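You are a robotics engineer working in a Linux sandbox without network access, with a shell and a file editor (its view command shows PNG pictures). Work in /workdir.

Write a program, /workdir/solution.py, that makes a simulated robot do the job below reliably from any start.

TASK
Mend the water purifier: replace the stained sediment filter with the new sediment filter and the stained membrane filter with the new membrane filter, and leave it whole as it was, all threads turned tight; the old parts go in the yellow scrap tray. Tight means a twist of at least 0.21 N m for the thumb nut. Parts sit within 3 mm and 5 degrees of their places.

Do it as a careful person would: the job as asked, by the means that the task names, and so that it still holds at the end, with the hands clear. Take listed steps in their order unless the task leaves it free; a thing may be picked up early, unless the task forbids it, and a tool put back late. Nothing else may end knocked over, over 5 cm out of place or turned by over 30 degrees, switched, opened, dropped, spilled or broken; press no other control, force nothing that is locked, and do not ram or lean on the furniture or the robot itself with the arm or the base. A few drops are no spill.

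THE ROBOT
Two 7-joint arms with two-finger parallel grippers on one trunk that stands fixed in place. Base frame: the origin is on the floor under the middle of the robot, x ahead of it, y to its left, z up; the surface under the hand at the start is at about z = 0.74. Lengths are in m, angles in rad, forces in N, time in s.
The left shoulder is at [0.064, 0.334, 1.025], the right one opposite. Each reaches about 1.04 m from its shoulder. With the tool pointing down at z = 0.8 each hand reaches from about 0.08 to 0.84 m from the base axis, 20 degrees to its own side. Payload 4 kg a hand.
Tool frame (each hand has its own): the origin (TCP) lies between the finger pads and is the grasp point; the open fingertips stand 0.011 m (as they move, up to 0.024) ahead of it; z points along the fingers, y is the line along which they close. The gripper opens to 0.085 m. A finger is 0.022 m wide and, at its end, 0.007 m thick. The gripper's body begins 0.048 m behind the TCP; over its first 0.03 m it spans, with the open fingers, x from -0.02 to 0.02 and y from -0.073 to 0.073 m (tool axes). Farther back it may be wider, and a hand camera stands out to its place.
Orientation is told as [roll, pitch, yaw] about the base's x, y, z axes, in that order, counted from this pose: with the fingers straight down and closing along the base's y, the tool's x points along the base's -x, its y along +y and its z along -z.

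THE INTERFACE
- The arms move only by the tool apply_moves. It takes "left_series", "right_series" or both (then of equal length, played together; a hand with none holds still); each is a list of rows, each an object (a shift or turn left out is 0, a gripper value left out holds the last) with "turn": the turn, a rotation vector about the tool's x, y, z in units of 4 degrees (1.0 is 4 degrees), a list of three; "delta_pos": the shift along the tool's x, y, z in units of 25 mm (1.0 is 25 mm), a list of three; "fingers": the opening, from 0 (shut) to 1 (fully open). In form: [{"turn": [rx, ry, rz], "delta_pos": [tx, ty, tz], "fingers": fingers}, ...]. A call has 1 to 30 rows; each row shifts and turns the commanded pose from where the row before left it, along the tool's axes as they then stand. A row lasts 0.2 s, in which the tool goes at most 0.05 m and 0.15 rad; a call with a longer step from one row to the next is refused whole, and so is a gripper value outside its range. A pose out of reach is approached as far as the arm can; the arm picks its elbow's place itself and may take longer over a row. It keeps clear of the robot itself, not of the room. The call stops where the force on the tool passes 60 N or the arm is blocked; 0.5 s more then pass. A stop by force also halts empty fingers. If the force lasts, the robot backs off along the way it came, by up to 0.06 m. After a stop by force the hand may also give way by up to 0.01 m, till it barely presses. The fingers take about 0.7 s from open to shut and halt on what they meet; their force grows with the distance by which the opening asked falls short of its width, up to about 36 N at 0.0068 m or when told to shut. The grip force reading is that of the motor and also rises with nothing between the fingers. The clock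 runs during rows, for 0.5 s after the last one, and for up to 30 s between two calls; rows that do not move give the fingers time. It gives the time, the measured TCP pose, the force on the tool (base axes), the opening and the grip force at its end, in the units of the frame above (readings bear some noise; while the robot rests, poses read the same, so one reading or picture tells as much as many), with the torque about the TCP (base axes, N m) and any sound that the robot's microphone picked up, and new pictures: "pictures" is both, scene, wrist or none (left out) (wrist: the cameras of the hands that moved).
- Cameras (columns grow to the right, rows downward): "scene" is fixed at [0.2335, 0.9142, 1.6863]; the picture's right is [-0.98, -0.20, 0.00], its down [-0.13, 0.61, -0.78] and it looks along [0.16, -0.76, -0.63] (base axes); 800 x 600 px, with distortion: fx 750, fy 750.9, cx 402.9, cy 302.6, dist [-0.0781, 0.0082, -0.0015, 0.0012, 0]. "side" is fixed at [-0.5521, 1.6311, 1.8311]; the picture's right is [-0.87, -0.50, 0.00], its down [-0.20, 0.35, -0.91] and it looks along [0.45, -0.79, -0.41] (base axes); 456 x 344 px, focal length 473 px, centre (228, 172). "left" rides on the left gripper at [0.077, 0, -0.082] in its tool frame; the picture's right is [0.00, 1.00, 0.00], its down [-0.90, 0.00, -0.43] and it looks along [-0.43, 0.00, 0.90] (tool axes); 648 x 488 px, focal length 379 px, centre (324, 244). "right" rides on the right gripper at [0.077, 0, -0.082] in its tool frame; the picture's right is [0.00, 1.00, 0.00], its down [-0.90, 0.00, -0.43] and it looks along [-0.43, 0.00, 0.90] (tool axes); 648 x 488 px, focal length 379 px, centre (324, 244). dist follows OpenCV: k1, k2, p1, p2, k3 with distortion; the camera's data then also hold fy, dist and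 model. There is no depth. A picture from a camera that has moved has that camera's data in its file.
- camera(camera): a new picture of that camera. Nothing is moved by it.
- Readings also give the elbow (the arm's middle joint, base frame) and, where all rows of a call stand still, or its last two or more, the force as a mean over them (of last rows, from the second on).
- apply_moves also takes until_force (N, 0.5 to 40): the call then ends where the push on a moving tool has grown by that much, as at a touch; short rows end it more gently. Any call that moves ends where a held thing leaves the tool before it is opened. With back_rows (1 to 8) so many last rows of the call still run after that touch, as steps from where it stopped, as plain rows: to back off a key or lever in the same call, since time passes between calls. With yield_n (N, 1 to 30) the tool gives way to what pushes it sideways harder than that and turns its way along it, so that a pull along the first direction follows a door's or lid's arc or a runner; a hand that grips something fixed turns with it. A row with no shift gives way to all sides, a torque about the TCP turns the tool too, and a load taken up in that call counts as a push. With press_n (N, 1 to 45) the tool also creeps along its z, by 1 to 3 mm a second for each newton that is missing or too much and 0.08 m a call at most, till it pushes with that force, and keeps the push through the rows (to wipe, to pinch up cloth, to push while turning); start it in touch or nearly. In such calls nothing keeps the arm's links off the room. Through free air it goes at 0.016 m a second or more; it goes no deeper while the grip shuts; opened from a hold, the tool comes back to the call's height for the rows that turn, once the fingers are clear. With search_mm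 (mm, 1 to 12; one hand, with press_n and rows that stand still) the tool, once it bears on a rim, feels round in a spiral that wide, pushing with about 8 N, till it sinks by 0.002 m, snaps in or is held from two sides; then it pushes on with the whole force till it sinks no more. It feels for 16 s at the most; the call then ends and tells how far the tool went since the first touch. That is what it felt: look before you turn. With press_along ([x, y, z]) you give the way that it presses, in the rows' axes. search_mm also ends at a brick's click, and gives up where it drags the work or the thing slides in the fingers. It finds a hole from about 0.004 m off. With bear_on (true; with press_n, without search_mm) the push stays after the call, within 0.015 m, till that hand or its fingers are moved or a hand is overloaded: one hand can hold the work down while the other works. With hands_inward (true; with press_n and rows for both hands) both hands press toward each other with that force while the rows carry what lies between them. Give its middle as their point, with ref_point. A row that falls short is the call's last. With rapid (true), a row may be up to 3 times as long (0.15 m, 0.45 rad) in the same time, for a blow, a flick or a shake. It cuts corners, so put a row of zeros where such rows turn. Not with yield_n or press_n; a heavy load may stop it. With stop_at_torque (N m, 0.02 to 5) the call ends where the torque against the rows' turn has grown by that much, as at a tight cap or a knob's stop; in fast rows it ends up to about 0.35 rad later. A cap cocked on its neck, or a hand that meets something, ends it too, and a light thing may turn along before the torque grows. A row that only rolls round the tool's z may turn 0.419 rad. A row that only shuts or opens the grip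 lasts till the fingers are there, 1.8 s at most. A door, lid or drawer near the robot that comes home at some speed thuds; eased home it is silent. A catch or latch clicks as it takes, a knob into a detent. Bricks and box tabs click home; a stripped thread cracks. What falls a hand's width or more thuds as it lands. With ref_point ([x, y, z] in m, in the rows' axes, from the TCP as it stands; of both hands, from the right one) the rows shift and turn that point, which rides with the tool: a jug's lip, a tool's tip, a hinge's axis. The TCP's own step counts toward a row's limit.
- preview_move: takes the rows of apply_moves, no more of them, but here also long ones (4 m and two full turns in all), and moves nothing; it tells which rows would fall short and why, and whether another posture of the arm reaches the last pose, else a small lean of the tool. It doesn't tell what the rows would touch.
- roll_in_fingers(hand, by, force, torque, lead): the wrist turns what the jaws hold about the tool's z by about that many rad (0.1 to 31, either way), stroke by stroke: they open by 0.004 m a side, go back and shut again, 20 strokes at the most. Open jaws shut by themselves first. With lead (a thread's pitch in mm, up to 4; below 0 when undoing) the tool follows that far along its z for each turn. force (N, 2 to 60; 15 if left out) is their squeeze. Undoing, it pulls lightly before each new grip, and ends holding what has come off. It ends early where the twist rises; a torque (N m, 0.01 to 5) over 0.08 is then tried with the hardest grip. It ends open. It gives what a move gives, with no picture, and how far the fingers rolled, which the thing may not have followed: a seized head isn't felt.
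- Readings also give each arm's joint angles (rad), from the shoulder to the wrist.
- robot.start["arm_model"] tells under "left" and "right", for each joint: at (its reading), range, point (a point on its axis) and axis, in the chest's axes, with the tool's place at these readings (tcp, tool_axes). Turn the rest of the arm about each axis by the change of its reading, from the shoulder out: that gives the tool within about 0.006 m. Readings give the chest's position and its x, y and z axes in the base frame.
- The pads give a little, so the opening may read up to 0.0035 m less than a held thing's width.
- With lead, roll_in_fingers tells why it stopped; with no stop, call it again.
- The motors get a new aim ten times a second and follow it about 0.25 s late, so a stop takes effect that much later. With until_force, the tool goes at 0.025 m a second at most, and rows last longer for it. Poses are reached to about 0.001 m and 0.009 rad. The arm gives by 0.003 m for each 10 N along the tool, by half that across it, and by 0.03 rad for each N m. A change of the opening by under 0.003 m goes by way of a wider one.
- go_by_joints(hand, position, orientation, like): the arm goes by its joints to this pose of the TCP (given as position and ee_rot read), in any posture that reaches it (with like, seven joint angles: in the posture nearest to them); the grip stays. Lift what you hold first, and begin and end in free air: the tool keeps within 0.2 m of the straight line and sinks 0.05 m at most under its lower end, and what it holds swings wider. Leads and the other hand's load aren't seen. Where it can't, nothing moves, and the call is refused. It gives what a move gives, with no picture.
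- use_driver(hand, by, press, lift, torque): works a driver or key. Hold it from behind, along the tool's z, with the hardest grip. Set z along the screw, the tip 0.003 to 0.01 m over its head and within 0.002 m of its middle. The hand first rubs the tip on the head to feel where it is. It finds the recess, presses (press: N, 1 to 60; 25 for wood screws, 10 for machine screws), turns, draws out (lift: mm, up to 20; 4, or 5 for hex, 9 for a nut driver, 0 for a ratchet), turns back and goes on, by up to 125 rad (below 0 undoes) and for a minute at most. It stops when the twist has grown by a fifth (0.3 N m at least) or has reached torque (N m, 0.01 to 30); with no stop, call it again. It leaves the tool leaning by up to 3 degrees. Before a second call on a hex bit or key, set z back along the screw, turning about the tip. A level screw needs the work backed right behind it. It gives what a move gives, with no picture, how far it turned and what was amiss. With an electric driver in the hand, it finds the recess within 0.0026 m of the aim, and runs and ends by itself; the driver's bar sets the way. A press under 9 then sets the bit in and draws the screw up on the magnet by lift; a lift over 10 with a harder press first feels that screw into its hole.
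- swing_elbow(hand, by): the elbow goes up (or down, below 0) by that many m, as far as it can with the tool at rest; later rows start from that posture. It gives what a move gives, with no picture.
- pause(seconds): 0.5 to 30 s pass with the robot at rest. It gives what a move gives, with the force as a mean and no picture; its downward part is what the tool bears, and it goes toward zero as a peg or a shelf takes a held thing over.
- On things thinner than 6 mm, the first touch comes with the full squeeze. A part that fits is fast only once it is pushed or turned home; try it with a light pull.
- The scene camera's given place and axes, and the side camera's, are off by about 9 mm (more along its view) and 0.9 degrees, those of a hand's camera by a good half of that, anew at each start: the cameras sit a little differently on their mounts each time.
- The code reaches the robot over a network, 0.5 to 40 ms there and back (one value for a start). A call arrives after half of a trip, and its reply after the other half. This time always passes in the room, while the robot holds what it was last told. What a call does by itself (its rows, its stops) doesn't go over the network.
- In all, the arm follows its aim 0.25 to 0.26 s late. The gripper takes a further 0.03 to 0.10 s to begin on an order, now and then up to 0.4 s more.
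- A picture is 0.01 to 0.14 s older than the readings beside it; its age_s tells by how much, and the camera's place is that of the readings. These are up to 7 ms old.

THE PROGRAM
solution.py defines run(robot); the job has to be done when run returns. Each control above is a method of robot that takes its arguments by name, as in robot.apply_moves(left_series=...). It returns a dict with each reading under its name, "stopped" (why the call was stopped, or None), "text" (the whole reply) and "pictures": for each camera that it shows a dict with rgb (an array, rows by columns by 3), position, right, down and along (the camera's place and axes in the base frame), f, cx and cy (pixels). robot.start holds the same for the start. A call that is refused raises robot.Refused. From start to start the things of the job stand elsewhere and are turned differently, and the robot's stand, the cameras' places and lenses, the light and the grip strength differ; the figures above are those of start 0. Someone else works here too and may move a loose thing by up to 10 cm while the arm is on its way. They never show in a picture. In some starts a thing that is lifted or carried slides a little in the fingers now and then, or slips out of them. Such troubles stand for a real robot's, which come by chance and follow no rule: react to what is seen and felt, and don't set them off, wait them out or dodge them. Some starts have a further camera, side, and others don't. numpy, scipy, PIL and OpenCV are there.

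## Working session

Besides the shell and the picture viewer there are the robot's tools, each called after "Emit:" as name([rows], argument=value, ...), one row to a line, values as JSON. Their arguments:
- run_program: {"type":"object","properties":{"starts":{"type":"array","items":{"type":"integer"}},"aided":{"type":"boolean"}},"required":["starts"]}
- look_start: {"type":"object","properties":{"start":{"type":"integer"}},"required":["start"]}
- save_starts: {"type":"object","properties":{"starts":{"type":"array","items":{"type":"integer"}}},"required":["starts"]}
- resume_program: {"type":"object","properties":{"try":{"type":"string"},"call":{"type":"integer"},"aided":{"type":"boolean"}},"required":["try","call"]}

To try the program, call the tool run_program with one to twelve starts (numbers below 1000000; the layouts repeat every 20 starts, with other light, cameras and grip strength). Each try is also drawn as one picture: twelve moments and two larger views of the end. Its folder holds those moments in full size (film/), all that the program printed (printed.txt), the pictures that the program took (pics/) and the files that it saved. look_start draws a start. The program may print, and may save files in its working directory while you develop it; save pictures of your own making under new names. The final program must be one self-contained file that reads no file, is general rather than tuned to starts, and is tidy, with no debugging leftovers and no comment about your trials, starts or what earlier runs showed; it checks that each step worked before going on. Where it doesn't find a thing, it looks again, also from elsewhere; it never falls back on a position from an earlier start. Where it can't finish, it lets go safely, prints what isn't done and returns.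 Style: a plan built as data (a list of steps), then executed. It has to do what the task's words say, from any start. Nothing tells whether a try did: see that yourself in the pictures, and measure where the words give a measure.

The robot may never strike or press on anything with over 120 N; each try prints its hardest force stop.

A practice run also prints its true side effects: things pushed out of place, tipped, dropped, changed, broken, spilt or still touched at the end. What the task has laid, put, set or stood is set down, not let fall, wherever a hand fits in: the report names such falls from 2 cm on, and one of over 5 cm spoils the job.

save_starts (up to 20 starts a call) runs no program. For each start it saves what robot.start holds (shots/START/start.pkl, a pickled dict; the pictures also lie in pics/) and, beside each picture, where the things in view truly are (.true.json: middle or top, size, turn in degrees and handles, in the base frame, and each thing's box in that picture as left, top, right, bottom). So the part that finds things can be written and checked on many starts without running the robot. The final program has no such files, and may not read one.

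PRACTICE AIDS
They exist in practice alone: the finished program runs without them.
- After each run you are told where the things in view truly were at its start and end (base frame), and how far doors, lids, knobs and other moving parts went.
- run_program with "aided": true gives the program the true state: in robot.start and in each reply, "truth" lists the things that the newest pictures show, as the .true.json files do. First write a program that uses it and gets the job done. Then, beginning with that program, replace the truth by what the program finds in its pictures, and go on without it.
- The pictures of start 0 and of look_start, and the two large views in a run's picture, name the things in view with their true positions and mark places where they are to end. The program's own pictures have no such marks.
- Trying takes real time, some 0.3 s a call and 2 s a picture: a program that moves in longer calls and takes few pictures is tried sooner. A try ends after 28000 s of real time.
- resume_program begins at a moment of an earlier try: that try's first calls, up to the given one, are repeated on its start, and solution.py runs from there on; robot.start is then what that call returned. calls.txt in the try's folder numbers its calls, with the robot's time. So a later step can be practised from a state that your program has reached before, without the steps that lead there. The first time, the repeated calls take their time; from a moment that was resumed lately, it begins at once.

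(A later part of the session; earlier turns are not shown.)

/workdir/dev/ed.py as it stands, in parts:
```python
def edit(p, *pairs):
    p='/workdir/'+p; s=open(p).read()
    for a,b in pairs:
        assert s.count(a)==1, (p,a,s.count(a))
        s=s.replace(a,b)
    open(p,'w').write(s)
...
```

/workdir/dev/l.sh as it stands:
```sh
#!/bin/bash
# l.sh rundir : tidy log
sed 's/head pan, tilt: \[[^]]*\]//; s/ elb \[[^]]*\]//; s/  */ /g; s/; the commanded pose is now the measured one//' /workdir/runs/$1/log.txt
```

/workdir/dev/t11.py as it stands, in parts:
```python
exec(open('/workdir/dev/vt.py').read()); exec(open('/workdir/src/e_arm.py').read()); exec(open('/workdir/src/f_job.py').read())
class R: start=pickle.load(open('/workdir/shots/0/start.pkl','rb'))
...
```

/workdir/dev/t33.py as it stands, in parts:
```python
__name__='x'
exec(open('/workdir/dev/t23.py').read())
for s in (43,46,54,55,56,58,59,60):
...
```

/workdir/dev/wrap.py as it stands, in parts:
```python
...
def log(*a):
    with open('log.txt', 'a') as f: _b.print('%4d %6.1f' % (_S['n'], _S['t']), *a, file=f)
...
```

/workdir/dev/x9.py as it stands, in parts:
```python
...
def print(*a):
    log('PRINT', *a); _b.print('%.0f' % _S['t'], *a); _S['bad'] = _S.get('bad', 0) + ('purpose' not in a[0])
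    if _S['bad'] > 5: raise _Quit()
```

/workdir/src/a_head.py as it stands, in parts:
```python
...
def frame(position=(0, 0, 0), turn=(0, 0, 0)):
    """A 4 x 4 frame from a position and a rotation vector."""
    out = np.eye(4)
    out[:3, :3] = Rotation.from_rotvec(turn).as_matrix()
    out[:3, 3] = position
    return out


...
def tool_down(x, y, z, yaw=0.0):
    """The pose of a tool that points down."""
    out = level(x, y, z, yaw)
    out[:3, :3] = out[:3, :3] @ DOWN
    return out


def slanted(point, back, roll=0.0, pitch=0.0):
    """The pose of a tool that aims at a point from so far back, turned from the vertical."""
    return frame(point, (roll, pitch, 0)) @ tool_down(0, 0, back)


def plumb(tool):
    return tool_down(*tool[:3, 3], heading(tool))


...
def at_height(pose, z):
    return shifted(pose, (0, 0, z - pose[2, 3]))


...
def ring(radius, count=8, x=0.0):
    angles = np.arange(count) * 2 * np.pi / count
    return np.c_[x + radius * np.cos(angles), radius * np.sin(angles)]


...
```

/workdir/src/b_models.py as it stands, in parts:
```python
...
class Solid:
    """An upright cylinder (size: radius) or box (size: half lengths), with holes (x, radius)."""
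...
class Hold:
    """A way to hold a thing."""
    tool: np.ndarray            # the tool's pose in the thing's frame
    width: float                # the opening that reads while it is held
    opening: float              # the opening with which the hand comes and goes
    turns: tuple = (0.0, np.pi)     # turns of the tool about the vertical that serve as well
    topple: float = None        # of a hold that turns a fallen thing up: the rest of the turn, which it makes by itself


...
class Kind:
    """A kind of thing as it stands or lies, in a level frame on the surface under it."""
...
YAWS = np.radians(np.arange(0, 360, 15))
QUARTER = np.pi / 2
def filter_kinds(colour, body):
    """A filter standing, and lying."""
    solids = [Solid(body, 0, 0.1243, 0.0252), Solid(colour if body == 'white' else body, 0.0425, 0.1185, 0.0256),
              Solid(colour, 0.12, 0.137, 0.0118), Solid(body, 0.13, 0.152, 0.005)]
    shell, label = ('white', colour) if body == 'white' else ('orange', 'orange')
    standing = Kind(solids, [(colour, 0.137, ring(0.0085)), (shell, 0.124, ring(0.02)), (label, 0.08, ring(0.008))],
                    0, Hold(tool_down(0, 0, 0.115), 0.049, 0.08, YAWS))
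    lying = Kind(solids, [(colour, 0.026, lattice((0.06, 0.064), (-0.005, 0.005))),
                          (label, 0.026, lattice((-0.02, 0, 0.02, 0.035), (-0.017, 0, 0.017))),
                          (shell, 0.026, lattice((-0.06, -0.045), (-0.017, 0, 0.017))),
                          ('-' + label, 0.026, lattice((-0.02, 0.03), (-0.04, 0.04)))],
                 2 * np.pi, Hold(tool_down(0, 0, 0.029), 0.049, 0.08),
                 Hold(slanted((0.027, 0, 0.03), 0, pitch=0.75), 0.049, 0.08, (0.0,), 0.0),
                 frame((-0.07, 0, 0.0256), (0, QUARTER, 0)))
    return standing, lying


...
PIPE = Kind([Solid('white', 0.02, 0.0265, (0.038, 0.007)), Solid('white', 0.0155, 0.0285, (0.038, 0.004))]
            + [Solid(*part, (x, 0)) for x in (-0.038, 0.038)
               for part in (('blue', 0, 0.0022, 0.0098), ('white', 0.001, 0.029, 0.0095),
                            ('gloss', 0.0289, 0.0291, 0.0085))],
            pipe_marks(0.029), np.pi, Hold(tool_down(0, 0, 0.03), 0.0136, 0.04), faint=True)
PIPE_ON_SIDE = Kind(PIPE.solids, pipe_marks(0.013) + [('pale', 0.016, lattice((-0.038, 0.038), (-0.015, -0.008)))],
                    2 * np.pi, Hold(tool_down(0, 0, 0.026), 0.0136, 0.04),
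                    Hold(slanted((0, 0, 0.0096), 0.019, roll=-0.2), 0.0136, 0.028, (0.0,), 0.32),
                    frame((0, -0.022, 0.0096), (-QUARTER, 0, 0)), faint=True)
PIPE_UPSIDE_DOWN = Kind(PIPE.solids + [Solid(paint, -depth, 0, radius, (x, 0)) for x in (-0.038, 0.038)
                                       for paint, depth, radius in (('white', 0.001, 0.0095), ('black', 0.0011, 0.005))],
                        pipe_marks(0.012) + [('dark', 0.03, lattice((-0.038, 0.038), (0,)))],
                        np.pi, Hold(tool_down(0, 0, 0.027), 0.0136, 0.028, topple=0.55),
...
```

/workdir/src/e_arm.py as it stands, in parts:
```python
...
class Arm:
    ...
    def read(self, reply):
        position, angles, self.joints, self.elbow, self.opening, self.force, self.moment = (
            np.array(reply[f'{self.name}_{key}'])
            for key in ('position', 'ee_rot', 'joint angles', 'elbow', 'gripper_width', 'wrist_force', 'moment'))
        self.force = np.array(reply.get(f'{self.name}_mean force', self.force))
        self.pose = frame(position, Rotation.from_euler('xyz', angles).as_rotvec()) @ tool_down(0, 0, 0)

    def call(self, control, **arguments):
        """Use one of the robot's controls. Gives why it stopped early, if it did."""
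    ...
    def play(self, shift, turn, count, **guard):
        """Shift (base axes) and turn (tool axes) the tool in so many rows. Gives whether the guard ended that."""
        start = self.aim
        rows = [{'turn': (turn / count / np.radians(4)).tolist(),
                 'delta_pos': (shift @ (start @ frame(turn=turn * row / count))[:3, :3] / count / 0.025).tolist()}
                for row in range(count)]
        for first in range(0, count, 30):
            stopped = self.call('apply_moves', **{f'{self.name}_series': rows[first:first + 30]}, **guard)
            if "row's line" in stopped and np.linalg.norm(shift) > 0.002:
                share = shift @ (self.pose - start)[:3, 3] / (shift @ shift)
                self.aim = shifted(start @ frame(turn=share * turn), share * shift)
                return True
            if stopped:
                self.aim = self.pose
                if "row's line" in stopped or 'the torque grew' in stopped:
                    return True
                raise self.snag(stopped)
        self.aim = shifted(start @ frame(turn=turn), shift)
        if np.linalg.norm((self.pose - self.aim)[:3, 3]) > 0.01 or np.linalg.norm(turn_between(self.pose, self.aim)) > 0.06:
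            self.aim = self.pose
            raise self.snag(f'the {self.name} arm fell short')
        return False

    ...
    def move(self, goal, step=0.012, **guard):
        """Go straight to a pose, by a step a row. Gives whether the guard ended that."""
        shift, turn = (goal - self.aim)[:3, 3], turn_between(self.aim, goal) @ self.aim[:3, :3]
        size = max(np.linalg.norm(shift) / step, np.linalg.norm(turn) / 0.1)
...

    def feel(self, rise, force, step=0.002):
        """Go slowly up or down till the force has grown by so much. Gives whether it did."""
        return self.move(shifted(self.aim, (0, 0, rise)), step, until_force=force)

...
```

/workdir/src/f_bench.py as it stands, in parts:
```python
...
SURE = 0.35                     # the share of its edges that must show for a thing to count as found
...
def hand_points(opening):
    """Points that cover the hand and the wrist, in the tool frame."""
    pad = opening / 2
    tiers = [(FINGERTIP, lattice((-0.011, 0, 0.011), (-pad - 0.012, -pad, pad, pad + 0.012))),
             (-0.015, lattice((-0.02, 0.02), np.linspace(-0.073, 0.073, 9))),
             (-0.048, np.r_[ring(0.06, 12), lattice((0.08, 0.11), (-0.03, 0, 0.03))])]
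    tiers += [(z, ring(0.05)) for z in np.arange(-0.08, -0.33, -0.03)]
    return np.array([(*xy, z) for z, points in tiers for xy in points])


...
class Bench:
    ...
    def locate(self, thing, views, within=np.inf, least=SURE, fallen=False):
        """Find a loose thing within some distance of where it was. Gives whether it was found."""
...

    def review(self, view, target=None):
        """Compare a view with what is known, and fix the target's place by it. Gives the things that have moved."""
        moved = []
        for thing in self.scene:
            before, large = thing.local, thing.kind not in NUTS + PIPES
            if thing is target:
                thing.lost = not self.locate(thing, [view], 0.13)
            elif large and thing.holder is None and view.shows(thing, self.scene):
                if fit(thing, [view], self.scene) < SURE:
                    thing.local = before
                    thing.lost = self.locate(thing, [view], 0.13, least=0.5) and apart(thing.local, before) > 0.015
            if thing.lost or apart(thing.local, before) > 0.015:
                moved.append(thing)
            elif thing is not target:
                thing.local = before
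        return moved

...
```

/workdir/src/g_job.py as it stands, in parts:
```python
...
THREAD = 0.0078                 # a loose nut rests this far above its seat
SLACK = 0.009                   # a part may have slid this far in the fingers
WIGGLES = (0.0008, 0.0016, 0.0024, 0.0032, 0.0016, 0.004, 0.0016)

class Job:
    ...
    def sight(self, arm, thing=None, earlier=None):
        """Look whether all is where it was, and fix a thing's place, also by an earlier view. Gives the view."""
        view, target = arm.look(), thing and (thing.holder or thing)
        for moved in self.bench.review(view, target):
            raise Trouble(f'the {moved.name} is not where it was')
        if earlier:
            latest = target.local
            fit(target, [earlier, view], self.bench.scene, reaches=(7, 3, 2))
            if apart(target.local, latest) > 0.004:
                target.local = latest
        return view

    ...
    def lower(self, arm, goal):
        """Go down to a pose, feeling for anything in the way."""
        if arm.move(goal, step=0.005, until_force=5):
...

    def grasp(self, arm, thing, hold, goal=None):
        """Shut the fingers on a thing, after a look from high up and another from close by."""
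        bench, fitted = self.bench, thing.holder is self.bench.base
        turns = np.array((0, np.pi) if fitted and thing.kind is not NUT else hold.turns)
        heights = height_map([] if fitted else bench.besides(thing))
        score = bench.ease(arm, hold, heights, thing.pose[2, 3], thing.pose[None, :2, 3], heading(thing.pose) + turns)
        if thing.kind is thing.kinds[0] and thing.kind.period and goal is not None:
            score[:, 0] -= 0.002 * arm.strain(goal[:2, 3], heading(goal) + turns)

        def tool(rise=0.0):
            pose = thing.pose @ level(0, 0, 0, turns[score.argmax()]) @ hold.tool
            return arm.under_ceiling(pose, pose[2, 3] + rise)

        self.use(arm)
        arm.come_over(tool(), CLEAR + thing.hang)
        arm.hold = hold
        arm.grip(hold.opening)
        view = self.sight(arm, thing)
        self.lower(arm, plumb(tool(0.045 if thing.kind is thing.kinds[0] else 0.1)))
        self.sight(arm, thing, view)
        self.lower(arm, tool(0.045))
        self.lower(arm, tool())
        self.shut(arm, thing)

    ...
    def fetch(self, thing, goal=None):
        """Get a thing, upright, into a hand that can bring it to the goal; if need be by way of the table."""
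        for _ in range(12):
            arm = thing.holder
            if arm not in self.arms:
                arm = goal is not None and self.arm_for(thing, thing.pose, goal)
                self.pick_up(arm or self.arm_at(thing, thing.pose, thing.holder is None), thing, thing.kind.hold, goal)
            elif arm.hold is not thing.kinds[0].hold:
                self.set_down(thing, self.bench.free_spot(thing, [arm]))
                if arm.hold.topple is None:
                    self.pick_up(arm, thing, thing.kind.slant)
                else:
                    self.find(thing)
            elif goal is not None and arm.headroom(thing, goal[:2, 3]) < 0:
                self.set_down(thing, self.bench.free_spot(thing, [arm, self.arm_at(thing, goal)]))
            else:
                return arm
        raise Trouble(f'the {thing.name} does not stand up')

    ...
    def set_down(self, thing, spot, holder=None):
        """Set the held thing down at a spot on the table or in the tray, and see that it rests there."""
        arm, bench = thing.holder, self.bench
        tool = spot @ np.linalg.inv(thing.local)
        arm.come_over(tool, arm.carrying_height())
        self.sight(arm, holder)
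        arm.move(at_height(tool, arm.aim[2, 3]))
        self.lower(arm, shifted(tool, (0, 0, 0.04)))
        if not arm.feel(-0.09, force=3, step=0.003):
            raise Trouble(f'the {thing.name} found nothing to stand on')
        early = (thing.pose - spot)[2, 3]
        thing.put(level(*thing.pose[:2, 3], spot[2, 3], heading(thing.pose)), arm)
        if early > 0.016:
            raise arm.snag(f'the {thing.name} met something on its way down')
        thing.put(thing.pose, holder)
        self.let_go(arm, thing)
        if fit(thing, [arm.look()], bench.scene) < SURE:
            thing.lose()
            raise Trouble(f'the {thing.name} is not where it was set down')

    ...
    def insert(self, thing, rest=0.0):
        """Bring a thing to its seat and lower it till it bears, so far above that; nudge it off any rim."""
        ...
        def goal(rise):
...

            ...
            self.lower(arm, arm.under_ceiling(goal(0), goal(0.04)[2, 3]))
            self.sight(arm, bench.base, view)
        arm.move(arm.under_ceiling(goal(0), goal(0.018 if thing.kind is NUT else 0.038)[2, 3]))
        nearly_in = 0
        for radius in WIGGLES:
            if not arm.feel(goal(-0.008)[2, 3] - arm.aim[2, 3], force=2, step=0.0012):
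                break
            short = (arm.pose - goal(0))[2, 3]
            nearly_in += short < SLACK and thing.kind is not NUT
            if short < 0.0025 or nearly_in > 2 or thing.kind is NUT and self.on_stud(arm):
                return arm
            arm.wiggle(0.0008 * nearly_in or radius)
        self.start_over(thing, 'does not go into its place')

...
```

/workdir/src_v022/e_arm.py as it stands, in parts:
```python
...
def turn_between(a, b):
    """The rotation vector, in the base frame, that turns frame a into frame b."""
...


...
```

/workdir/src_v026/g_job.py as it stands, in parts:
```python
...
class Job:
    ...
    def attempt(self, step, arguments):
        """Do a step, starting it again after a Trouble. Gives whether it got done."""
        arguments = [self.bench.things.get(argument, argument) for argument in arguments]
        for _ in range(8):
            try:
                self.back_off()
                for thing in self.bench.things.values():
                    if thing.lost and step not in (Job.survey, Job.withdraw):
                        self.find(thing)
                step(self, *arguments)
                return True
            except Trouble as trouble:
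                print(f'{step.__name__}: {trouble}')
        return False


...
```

```bash
cd /workdir; cat > dev/t34.py <<'E'
import re, glob, numpy as np, collections
S=collections.defaultdict(list)
for r in sorted(glob.glob('/workdir/runs/02[2-7]_*'))+sorted(glob.glob('/workdir/runs/031_*')):
    try: L=open(r+'/log.txt').read().split('\n')
    except: continue
    for i,l in enumerate(L):
        if ' LOOK ' in l:
            arm=l.split()[3]; seen=set()
            for m in L[i+1:]:
                g=re.match(r"\s*\d+\s+[\d.]+\s+fit (.*) sup ([\d.]+) moved \[(.*?)\].* err \[(.*?)\]",m)
                if not g: break
                name=g[1]
                if name in seen: continue
                seen.add(name)
                mv=np.array(g[3].split(),float); e=np.array(g[4].split(),float)
                if np.hypot(*e[:2])<3.5 and np.hypot(*mv[:2])<6: S[re.sub('first |second |sediment |membrane ','',name),arm].append((float(g[2]),r.split('/')[-1],int(l.split()[0])))
for k,v in sorted(S.items()):
    v.sort(); print(k,len(v),'p5 %.2f med %.2f'%(np.percentile([x[0] for x in v],5),np.median([x[0] for x in v])),v[:4])
E
python3 dev/t34.py
```

```text
('clamp plate', 'left') 10 p5 0.38 med 0.62 [(0.34, '022_start21', 365), (0.43, '023_start25', 404), (0.44, '022_start25', 362), (0.52, '022_start29', 361)]
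('clamp plate', 'right') 165 p5 0.27 med 0.77 [(0.2, '022_start21', 483), (0.21, '022_start21', 535), (0.23, '022_start21', 424), (0.24, '022_start21', 400)]
('new filter', 'left') 63 p5 0.46 med 0.66 [(0.35, '031_start6', 192), (0.38, '026_start1', 366), (0.41, '022_start37', 356), (0.45, '027_start46', 389)]
('new filter', 'right') 286 p5 0.52 med 0.75 [(0.45, '031_start1', 89), (0.49, '025_start22', 351), (0.51, '022_start21', 249), (0.51, '022_start24', 236)]
("new filter'", 'left') 22 p5 0.16 med 0.58 [(0.12, '024_start33', 128), (0.16, '024_start33', 88), (0.21, '024_start33', 168), (0.24, '024_start33', 201)]
("new filter'", 'right') 7 p5 0.50 med 0.55 [(0.48, '024_start28', 58), (0.54, '024_start28', 222), (0.55, '024_start28', 126), (0.55, '024_start28', 150)]
('nut', 'left') 4 p5 0.95 med 0.99 [(0.94, '022_start30', 540), (0.99, '022_start22', 347), (0.99, '022_start30', 162), (1.0, '022_start30', 537)]
('nut', 'right') 147 p5 0.81 med 0.95 [(0.68, '027_start56', 160), (0.77, '031_start3', 243), (0.78, '022_start29', 150), (0.78, '022_start29', 232)]
("nut'", 'right') 13 p5 0.41 med 0.62 [(0.39, '031_start13', 287), (0.43, '031_start13', 370), (0.46, '031_start13', 236), (0.53, '031_start13', 229)]
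("nut''", 'right') 15 p5 0.38 med 0.67 [(0.38, '031_start13', 229), (0.38, '031_start9', 167), (0.38, '031_start9', 202), (0.4, '031_start9', 132)]
('pipe', 'left') 12 p5 0.17 med 0.32 [(0.15, '022_start21', 365), (0.18, '022_start33', 344), (0.26, '022_start33', 352), (0.28, '022_start29', 354)]
('pipe', 'right') 335 p5 0.39 med 0.60 [(0.14, '022_start27', 300), (0.14, '022_start27', 544), (0.18, '022_start24', 321), (0.2, '022_start29', 312)]
("pipe'", 'right') 148 p5 0.51 med 0.71 [(0.39, '031_start7', 256), (0.43, '031_start7', 253), (0.44, '031_start7', 429), (0.47, '031_start7', 486)]
('purifier', 'left') 72 p5 0.45 med 0.62 [(0.18, '026_start1', 357), (0.41, '022_start33', 798), (0.42, '022_start33', 777), (0.44, '022_start33', 772)]
('purifier', 'right') 957 p5 0.48 med 0.70 [(0.38, '027_start58', 781), (0.39, '031_start14', 66), (0.4, '027_start55', 336), (0.4, '031_start3', 55)]
('scrap tray', 'left') 1 p5 0.71 med 0.71 [(0.71, '022_start21', 373)]
('scrap tray', 'right') 328 p5 0.35 med 0.64 [(0.1, '031_start6', 66), (0.11, '022_start30', 453), (0.11, '031_start14', 118), (0.14, '022_start30', 240)]
('stained filter', 'right') 46 p5 0.38 med 0.64 [(0.34, '022_start33', 289), (0.38, '022_start30', 293), (0.38, '023_start25', 303), (0.39, '022_start21', 280)]
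```

```bash
cd /workdir; sed -e 's/np.hypot(\*e\[:2\])<3.5 and np.hypot(\*mv\[:2\])<6/np.hypot(*e[:2])>6 and np.hypot(*mv[:2])<15/; s/v.sort()/v.sort(reverse=True)/; s/v\[:4\]/v[:6]/' dev/t34.py > dev/t35.py; python3 dev/t35.py
```

```text
('clamp plate', 'right') 2 p5 0.18 med 0.42 [(0.68, '027_start56', 294), (0.15, '031_start3', 279)]
("clamp plate'", 'right') 1 p5 0.15 med 0.15 [(0.15, '031_start3', 279)]
('new filter', 'left') 12 p5 0.00 med 0.26 [(0.68, '024_start33', 178), (0.65, '026_start1', 362), (0.57, '024_start33', 138), (0.38, '024_start33', 98), (0.37, '024_start33', 158), (0.35, '024_start33', 118)]
('new filter', 'right') 22 p5 0.00 med 0.01 [(0.59, '024_start28', 126), (0.2, '024_start28', 150), (0.19, '024_start28', 246), (0.19, '024_start28', 174), (0.19, '024_start28', 58), (0.14, '024_start28', 222)]
("new filter'", 'left') 11 p5 0.05 med 0.09 [(0.15, '024_start33', 108), (0.12, '024_start33', 138), (0.1, '024_start33', 178), (0.09, '024_start33', 118), (0.09, '024_start33', 98), (0.09, '024_start33', 69)]
("new filter'", 'right') 2 p5 0.11 med 0.14 [(0.17, '024_start33', 190), (0.11, '025_start22', 57)]
('nut', 'right') 40 p5 0.00 med 0.32 [(0.6, '031_start9', 167), (0.57, '031_start9', 132), (0.45, '031_start9', 202), (0.45, '031_start13', 287), (0.45, '025_start28', 310), (0.44, '025_start28', 251)]
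("nut'", 'right') 13 p5 0.00 med 0.22 [(0.53, '025_start28', 310), (0.33, '025_start28', 301), (0.3, '025_start28', 288), (0.29, '025_start33', 339), (0.29, '025_start28', 222), (0.23, '025_start33', 335)]
("nut''", 'right') 26 p5 0.00 med 0.13 [(0.67, '025_start33', 251), (0.57, '025_start28', 270), (0.55, '025_start28', 273), (0.4, '025_start33', 292), (0.39, '025_start33', 289), (0.34, '025_start28', 292)]
('pipe', 'left') 9 p5 0.22 med 0.31 [(0.58, '022_start33', 756), (0.55, '022_start33', 777), (0.49, '022_start29', 357), (0.34, '022_start33', 801), (0.31, '022_start33', 780), (0.3, '022_start33', 759)]
('pipe', 'right') 61 p5 0.00 med 0.14 [(0.54, '022_start37', 72), (0.39, '031_start7', 53), (0.38, '031_start4', 53), (0.36, '022_start31', 263), (0.33, '022_start37', 442), (0.33, '022_start29', 449)]
("pipe'", 'right') 19 p5 0.00 med 0.06 [(0.36, '025_start22', 284), (0.33, '025_start22', 261), (0.31, '025_start22', 412), (0.27, '025_start28', 101), (0.21, '027_start60', 880), (0.16, '025_start22', 288)]
("pipe''", 'right') 43 p5 0.00 med 0.11 [(0.35, '025_start22', 261), (0.35, '025_start22', 85), (0.33, '025_start22', 412), (0.33, '025_start22', 121), (0.27, '025_start22', 284), (0.26, '025_start22', 196)]
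('purifier', 'right') 7 p5 0.03 med 0.13 [(0.31, '031_start6', 42), (0.29, '022_start25', 227), (0.22, '031_start6', 33), (0.13, '031_start6', 77), (0.1, '031_start6', 116), (0.06, '031_start10', 70)]
('scrap tray', 'right') 40 p5 0.00 med 0.16 [(0.84, '022_start32', 314), (0.58, '027_start58', 63), (0.56, '022_start32', 59), (0.5, '022_start32', 814), (0.5, '022_start32', 761), (0.45, '022_start32', 704)]
('stained filter', 'right') 1 p5 0.27 med 0.27 [(0.27, '023_start25', 381)]
("stained filter'", 'right') 1 p5 0.08 med 0.08 [(0.08, '023_start25', 381)]
```

```bash
cd /workdir; for r in runs/018_* runs/022_* runs/026_* runs/027_* runs/031_*; do n=$(grep -c "slipped" $r/printed.txt); if [ "$n" != 0 ]; then echo "== $r"; grep -A3 "slipped" $r/printed.txt | head -8 | cut -c1-140; fi; done; echo; for r in runs/026_* runs/027_*; do echo "$r: $(cat $r/printed.txt | tr '\n' '|' | cut -c1-330)"; done
```

```text
== runs/022_start32
104 lay_aside: the first pipe slipped out of the fingers
689 put_in: the new membrane filter does not go into its place
1272 put_in: the second pipe does not go into its place
1355 put_in: the second pipe does not go into its place
1431 put_in: the second pipe slipped out of the fingers
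1440 put_in: the second pipe is out of reach
1440 put_in: the second pipe is out of reach
1440 put_in: the second pipe is out of reach
== runs/022_start37
94 lay_aside: the first pipe slipped out of the fingers
512 put_in: the second pipe is not where it was
1202 put_in: the first pipe is out of reach
1202 put_in: the first pipe is out of reach
== runs/026_start1
655 drop: the clamp plate slipped out of the fingers
689 drop: the purifier does not look as it should
762 The purifier is mended.

runs/026_start1: 8 survey: go_by_joints was refused: it found no way there; nothing moved|311 unscrew: the first nut does not come off|655 drop: the clamp plate slipped out of the fingers|689 drop: the purifier does not look as it should|762 The purifier is mended.|
runs/026_start10: 519 unscrew: the second nut does not come off|732 The purifier is mended.|
runs/026_start14: 486 unscrew: the second nut does not come off|704 The purifier is mended.|
runs/026_start15: 703 The purifier is mended.|
runs/026_start16: 713 The purifier is mended.|
runs/026_start19: 659 The purifier is mended.|
runs/026_start4: 636 The purifier is mended.|
runs/026_start7: 706 The purifier is mended.|
runs/027_start43: 1393 The purifier is mended.|
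runs/027_start46: 1326 put_in: the second pipe is not where it was|1331 put_in: no arm can lift the second pipe at [0.7 0. ]|1331 put_in: no arm can lift the second pipe at [0.7 0. ]|1331 put_in: no arm can lift the second pipe at [0.7 0. ]|1331 put_in: no arm can lift the second pipe at [0.7 0. ]|1331 put_in: no arm can lift the second pipe at [
runs/027_start54: 1375 The purifier is mended.|
runs/027_start55: 1370 The purifier is mended.|
runs/027_start56: 564 scrap: the clamp plate is not where it was|807 put_in: no arm can lift the clamp plate at [ 0.3 -0.3]|807 put_in: no arm can lift the clamp plate at [ 0.3 -0.3]|807 put_in: no arm can lift the clamp plate at [ 0.3 -0.3]|807 put_in: no arm can lift the clamp plate at [ 0.3 -0.3]|807 put_in: no arm can lift the clamp plate at 
runs/027_start58: 815 put_in: the clamp plate does not sit in its place|1462 The purifier is mended.|
runs/027_start59: 1383 The purifier is mended.|
runs/027_start60: 1533 put_in: the first pipe does not go into its place|1648 The purifier is mended.|
```

```bash
cd /workdir; dev/l.sh 022_start32 | grep -B6 -A12 "slipped" | cut -c1-175 | grep -v "fit \(new\|scrap\|purif\|stained\)"; echo ======; dev/l.sh 022_start37 | grep -B6 -A12 "slipped" | cut -c1-175 | grep -v "fit \(new\|scrap\|purif\|stained\)"
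```

```text
 43 96.4 r rows1 [ 377.9 -130.2 991.9] rot [0.0, -0.002, -1.576] F [0.5, -0.1, -0.4] M [0.04, 0.0, 0.03] w 0.0136
 44 99.3 r joints [ 496.3 -223.2 989.9] rot [0.002, 0.002, -1.574] F [-0.2, -0.2, -0.5] M [-0.03, -0.01, -0.01] w 0.0136
 46 100.3 LOOK right held first pipe err [ 0.1 -0.7 -1.4] -0.2 tilt 0
 47 104.0 r rows17 [ 496.3 -225. 836.1] rot [0.0, 0.002, -1.574] F [0.1, 1.4, -1.2] M [-0.02, 0.0, -0.03] w 0.0 heard: thud stopped in row 15 (right hand): the held thing left
 47 104.0 PRINT lay_aside: the first pipe slipped out of the fingers
 48 105.5 r grip [ 496.2 -224.7 836.8] rot [0.002, 0.004, -1.574] F [0.4, 0.0, 0.1] M [0.0, 0.01, 0.01] w 0.0438
 49 107.5 r rows7 [ 497.6 -226.9 989.1] rot [0.002, 0.004, -1.574] F [-0.1, -0.2, -0.8] M [0.0, 0.02, 0.02] w 0.0438
 50 111.4 r joints [ 340.2 -259.7 1220. ] rot [0.002, 0.0, -0.602] F [0.0, -0.5, 0.1] M [0.0, 0.06, 0.0] w 0.0438
 52 112.4 LOOK right 
 52 112.4 fit first pipe sup 0.58 moved [ 1.6 3.9 -0. ] at [ 497.6 -222.1 740. ] -93.5 err [ 0.6 -0.1 -0.5] 0.5 tilt 0
 52 112.4 fit first pipe sup 0.14 moved [ 1.4 3.1 -0. ] at [ 302.4 -117.9 740. ] -90.6 err [-194.6 104.1 -0.5] 3.4 tilt 0
 52 112.4 fit first pipe sup 0.47 moved [ 1.2 -0.2 -0. ] at [ 302.2 -148.2 740. ] -89.3 err [-194.8 73.8 -0.5] 4.7 tilt 0
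 52 112.4 STEP 2 lay_aside second pipe cpu 21
 53 116.5 r joints [ 377.1 -281.9 989.9] rot [0.001, 0.0, -1.572] F [-0.2, 0.4, -0.4] M [-0.03, 0.02, -0.01] w 0.0438
 54 117.9 r grip [ 377.2 -282. 990. ] rot [0.002, 0.0, -1.574] F [0.1, -0.4, -0.7] M [0.01, 0.0, 0.0] w 0.04
 56 118.9 LOOK right 
--
 838 1419.6 r rows10 press_n=2 [ 377. -282.1 947. ] rot [0.0, 0.002, -1.572] F [1.3, 1.9, 0.4] M [0.05, -0.03, -0.07] w 0.0137
 840 1421.3 r rows1 [ 377. -282.1 947. ] rot [-0.002, 0.0, -1.572] F [-0.4, 1.4, -0.4] M [0.01, 0.02, -0.05] w 0.0137
 841 1422.7 r rows2 [ 375. -283.4 990.7] rot [0.0, 0.0, -1.571] F [-0.6, 0.8, -1.1] M [0.02, 0.01, -0.01] w 0.0137
 842 1425.5 r joints [504.9 -78.9 989.8] rot [0.0, -0.003, -1.309] F [0.3, -0.3, -0.4] M [0.01, 0.02, -0.02] w 0.0137
 844 1426.5 LOOK right held second pipe err [-0. 0.4 -0.6] -0.0 tilt 0
 845 1430.6 r rows17 [507.4 -78.6 803.4] rot [0.0, -0.003, -1.307] F [0.2, -0.9, -1.2] M [0.02, -0.02, 0.0] w 0.0 heard: thud stopped in row 17 (right hand): the held thing le
 845 1430.6 PRINT put_in: the second pipe slipped out of the fingers
 846 1431.9 r grip [507.3 -78.5 803.1] rot [0.0, -0.003, -1.307] F [0.0, -0.3, -0.4] M [0.02, 0.02, 0.02] w 0.0441
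 847 1434.2 r rows8 [506.5 -78.7 988.7] rot [0.002, -0.003, -1.309] F [-0.9, 0.9, 0.1] M [-0.01, 0.0, -0.01] w 0.0441
 848 1439.0 r joints [ 339.9 -260. 1219.7] rot [0.003, 0.0, -0.6] F [0.2, -0.6, -1.1] M [0.02, -0.02, -0.03] w 0.0441
 850 1440.0 LOOK right 
 850 1440.0 fit second pipe sup 0.35 moved [ 3.6 -5.2 -0. ] at [505.6 -78.2 740. ] -75.0 err [ 0.6 -0.2 -0.5] 0.0 tilt 0
 850 1440.0 fit second pipe sup 0.21 moved [ 1.6 0.4 -0. ] at [ 302.6 -123.6 740. ] -89.8 err [-202.4 -45.6 -0.5] -14.8 tilt 0
 850 1440.0 fit second pipe sup 0.44 moved [ 1.2 3.2 -0. ] at [ 302.2 -195.8 740. ] -91.1 err [-194.8 26.2 -0.5] 2.9 tilt 0
 850 1440.0 PRINT put_in: the second pipe is out of reach
 850 1440.0 PRINT put_in: the second pipe is out of reach
 850 1440.0 PRINT put_in: the second pipe is out of reach
 850 1440.0 STEP 19 withdraw cpu 69
 851 1441.3 r joints [ 339.9 -280.4 1199.9] rot [0.004, 0.0, -0.599] F [0.4, -1.3, -0.1] M [0.01, 0.0, 0.01] w 0.0441
======
 40 84.9 r rows1 [411. -62.3 989.9] rot [0.002, -0.005, -1.475] F [-0.8, 0.2, -0.1] M [-0.03, 0.0, 0.02] w 0.0132 
 41 88.2 r joints [415.2 127.9 989.5] rot [-0.005, -0.002, -1.045] F [0.4, 0.1, -0.1] M [-0.01, 0.02, 0.0] w 0.0132 
 43 89.2 LOOK right held first pipe err [-0.7 0.7 -1.3] 0.1 tilt 0
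 44 93.5 r rows17 [414.7 129.3 794.2] rot [0.0, 0.003, -1.046] F [0.1, 0.0, 0.1] M [0.0, 0.01, -0.02] w 0.0 
 44 93.5 PRINT lay_aside: the first pipe slipped out of the fingers
 45 94.7 r grip [415.1 128.9 794. ] rot [0.002, 0.003, -1.046] F [-1.1, 0.4, 0.8] M [0.01, -0.01, 0.02] w 0.0444 
 46 96.8 r rows8 [414.8 130. 988.8] rot [0.002, 0.0, -1.046] F [-0.3, -0.5, 0.2] M [0.0, -0.01, -0.01] w 0.0444 
 47 99.0 r joints [ 377.3 -65.4 1104.3] rot [0.005, 0.0, -0.787] F [-0.5, -0.4, 0.3] M [0.04, -0.02, -0.03] w 0.0444 
 48 103.0 r joints [ 340.4 -259.8 1219.9] rot [-0.002, 0.0, -0.597] F [0.4, -0.1, -0.7] M [0.0, -0.05, 0.05] w 0.0444 
 50 104.0 LOOK right 
 50 104.0 fit first pipe sup 0.69 moved [14.7 7.8 -0. ] at [ 795.7 -143.2 740. ] -92.8 err [ 371.7 70.8 -168.5] -7.8 tilt 0
 50 104.0 fit first pipe sup 0.25 moved [29.2 7.7 0. ] at [831.2 -98.3 740. ] 11.9 err [ 407.2 115.7 -168.5] -83.1 tilt 0
 50 104.0 fit first pipe sup 0.00 moved [0. 0. 0.] at [502. -58. 740.] -92.5 err [ 92. -196. -0.5] -33.5 tilt 0
 50 104.0 fit first pipe sup 0.50 moved [17.6 -2.2 -0. ] at [ 660.6 -450.2 740. ] -14.4 err [ 236.6 -236.2 -168.5] 70.6 tilt 0
 50 104.0 STEP 2 lay_aside second pipe cpu 20
 51 108.5 r joints [ 424.6 -214.3 989.7] rot [-0.002, 0.0, -1.48] F [0.2, -0.8, 0.2] M [0.02, -0.03, 0.01] w 0.0444 
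 52 109.2 r grip [ 424.6 -214.2 989.7] rot [-0.002, 0.0, -1.48] F [-0.2, -0.2, 0.5] M [0.01, -0.01, 0.0] w 0.0402 
```

```bash
cd /workdir; for r in 031_start1 031_start7 031_start14 031_start4 031_start2 031_start9; do echo "== $r"; cat runs/$r/printed.txt | cut -c1-120 | head -12; done; sed 's/head pan, tilt: \[[^]]*\]//; s/  */ /g' runs/031_start2/log.txt | grep -B9 -m1 "met something\|fell short" | cut -c1-190
```

```text
== 031_start1
8 survey: go_by_joints was refused: it found no way there; nothing moved
149 tip: tipped on purpose
314 lay_aside: stopped in row 10 (right hand): the arm was blocked (forearm on something outside); the commanded pose is
337 lay_aside: stopped in row 8 (right hand): the arm was blocked (forearm on something outside); the commanded pose is 
362 lay_aside: stopped in row 9 (right hand): the arm was blocked (forearm on something outside); the commanded pose is 
387 lay_aside: the right hand met something on its way down
409 lay_aside: the right hand met something on its way down
== 031_start7
146 tip: tipped on purpose
296 lay_aside: stopped in row 19 (right hand): the arm was blocked (forearm on something outside); the commanded pose is
488 lay_aside: the first pipe is not where it was set down
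545 lay_aside: the first pipe is not where it was
791 lay_aside: the first pipe is not where it was set down
== 031_start14
160 in tip: the first pipe is not where it was set down
160 tip: tipped on purpose
298 lay_aside: the first pipe met something on its way down
325 lay_aside: stopped in row 28 (right hand): the arm was blocked (forearm on something outside); the commanded pose is
351 lay_aside: stopped in row 26 (right hand): the arm was blocked (forearm on something outside); the commanded pose is
543 lay_aside: the first pipe is not where it was set down
694 lay_aside: the first pipe is not where it was set down
== 031_start4
146 tip: tipped on purpose
763 lay_aside: the first pipe is not where it was set down
1384 lay_aside: the first pipe does not stand up
== 031_start2
289 in tip: the right arm fell short
== 031_start9
278 in tip: the second nut is not where it was set down
278 tip: tipped on purpose
384 tip: tipped on purpose
486 in tip: the second nut is not where it was set down
486 tip: tipped on purpose
543 The purifier is mended.
 152 264.3 STEP 2 tip second nut 4 1 1.05 cpu 40
 153 269.2 r joints [ 482.9 -259.1 987.8] rot [-0.002, 0.0, -2.768] F [-0.1, 0.3, 0.1] M [0.03, -0.03, 0.01] w 0.0283 elb [ 19 -21 141] 
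 154 271.6 r joints [ 534.1 -297.9 988.1] rot [0.0, -0.002, -2.377] F [0.0, 0.2, -0.5] M [-0.04, 0.03, -0.01] w 0.0283 elb [ 24 -20 138] 
 155 275.9 r joints [ 636.6 -373.9 987.4] rot [0.0, -0.002, -1.307] F [0.6, 0.0, 0.2] M [0.01, -0.02, -0.02] w 0.0283 elb [ 36 -22 130] 
 157 277.0 LOOK right held second nut err [-1.7 4.3 3.6] 0.0 tilt 0
 157 277.0 fit scrap tray sup 0.68 moved [-0.1 -0.3 -0. ] at [ 433.3 -373.6 740. ] 81.2 err [-0.7 0.4 18.5] 0.2 tilt None
 158 280.2 r rows11 [ 636.3 -373.9 987.9] rot [-0.002, -1.049, -1.309] F [0.7, -0.4, -0.4] M [0.04, 0.02, -0.01] w 0.0283 elb [ 28 1 114] 
 159 286.7 r rows30 until_force=5 [ 636.5 -372.3 839.4] rot [-0.002, -1.045, -1.309] F [0.5, -0.3, -0.2] M [-0.05, 0.0, -0.01] w 0.0283 elb [ 29 2 104] 
 160 288.8 r rows8 until_force=5 [ 640. -369.7 810.8] rot [0.047, -1.039, -1.353] F [0.0, -0.7, -0.3] M [0.0, -0.01, -0.02] w 0.0283 elb [ 29 2 102] the right forearm leant on something, up 
 160 288.8 PRINT in tip: the right arm fell short
```

```bash
cd /workdir; cp -r src src_v031; cat > /tmp/e.py <<'E'
import sys; sys.path.insert(0,'/workdir/dev')
from ed import *
edit('src/b_models.py',
 ("""    turns: tuple = (0.0, np.pi)     # turns of the tool about the vertical that serve as well
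    topple: float = None        # of a hold that turns a fallen thing up: the rest of the turn, which it makes by itself
""","""    turns: tuple = (0, np.pi)   # turns of the tool about the vertical that serve as well
    topple: float = None        # of a hold that turns a fallen thing up: the rest of the turn, which it makes by itself
    slack: float = 0.009        # how far the thing may slide in the fingers, and still be told from one on a rim
"""),
 ("0, Hold(tool_down(0, 0, 0.115), 0.049, 0.08, YAWS))","0, Hold(tool_down(0, 0, 0.115), 0.049, 0.08, YAWS, slack=0.015))"),
 ("""                    2 * np.pi, Hold(tool_down(0, 0, 0.026), 0.0136, 0.04),
                    Hold(slanted((0, 0, 0.0096), 0.019, roll=-0.2), 0.0136, 0.028, (0.0,), 0.32),
                    frame((0, -0.022, 0.0096), (-QUARTER, 0, 0)), faint=True)
""","""                    2 * np.pi, Hold(tool_down(0, 0, 0.027), 0.0136, 0.028, topple=0.44),
                    body=frame((0, -0.022, 0.0096), (-QUARTER, 0, 0)), faint=True)
"""),
 ("""PIPE_UPSIDE_DOWN = Kind(PIPE.solids + [Solid(paint, -depth, 0, radius, (x, 0)) for x in (-0.038, 0.038)
                                       for paint, depth, radius in (('white', 0.001, 0.0095), ('black', 0.0011, 0.005))],
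                        pipe_marks""","""PIPE_MOUTHS = [Solid(paint, -depth, 0, radius, (x, 0)) for x in (-0.038, 0.038)
               for paint, depth, radius in (('white', 0.001, 0.0095), ('black', 0.0011, 0.005))]
PIPE_UPSIDE_DOWN = Kind(PIPE.solids + PIPE_MOUTHS, pipe_marks"""),
)
edit('src/e_arm.py',
 ("""        if np.linalg.norm((self.pose - self.aim)[:3, 3]) > 0.01 or np.linalg.norm(turn_between(self.pose, self.aim)) > 0.06:
""","""        short, askew = np.linalg.norm([(self.pose - self.aim)[:3, 3], turn_between(self.pose, self.aim)], axis=1)
        if short > 0.01 or askew > 0.06:
"""),
 ("""    def feel(self, rise, force, step=0.002):""",'''    def lean(self, goal):
        """Go to a pose; if it is slanted, raise the elbow to keep the forearm off the things."""
        self.move(goal)
        if goal[2, 2] > -0.9:
            self.call('swing_elbow', hand=self.name, by=0.4)

    def feel(self, rise, force, step=0.002):'''))
edit('src/f_bench.py',
 ("def review(self, view, target=None):","def review(self, view, target, least):"),
 ("thing.lost = not self.locate(thing, [view], 0.13)\n","thing.lost = not self.locate(thing, [view], 0.13, least)\n"),
 ("    tiers += [(z, ring(0.05)) for z in np.arange(-0.08, -0.33, -0.03)]","    tiers += [(z, ring(0.05 if z > -0.25 else 0.065)) for z in np.arange(-0.08, -0.36, -0.03)]"))
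edit('src/g_job.py',
 ("SLACK = 0.009                   # a part may have slid this far in the fingers\n",""),
 ("short < SLACK and","short < arm.hold.slack and"),
 ("self.bench.review(view, target):","self.bench.review(view, target, 0.7 * SURE if earlier else SURE):"),
 ("""        self.lower(arm, plumb(tool(0.045 if thing.kind is thing.kinds[0] else 0.1)))
        self.sight(arm, thing, view)
        self.lower(arm, tool(0.045))
""","""        close = 0.045 if thing.kind is thing.kinds[0] else 0.1
        self.lower(arm, plumb(tool(close)))
        self.sight(arm, thing, view)
        arm.lean(tool(close))
        self.lower(arm, tool(0.045))
"""),
 ("        arm.move(at_height(tool, arm.aim[2, 3]))\n","        arm.lean(at_height(tool, arm.aim[2, 3]))\n"),
 ("for _ in range(12):","for _ in range(8):"))
E
python3 /tmp/e.py; dev/build.sh dev; awk 'length>120{print FILENAME": "FNR": "length}' src/*.py
```

```text
1648 solution.py
src/c_vision.py: 102: 121
src/f_bench.py: 94: 121
```

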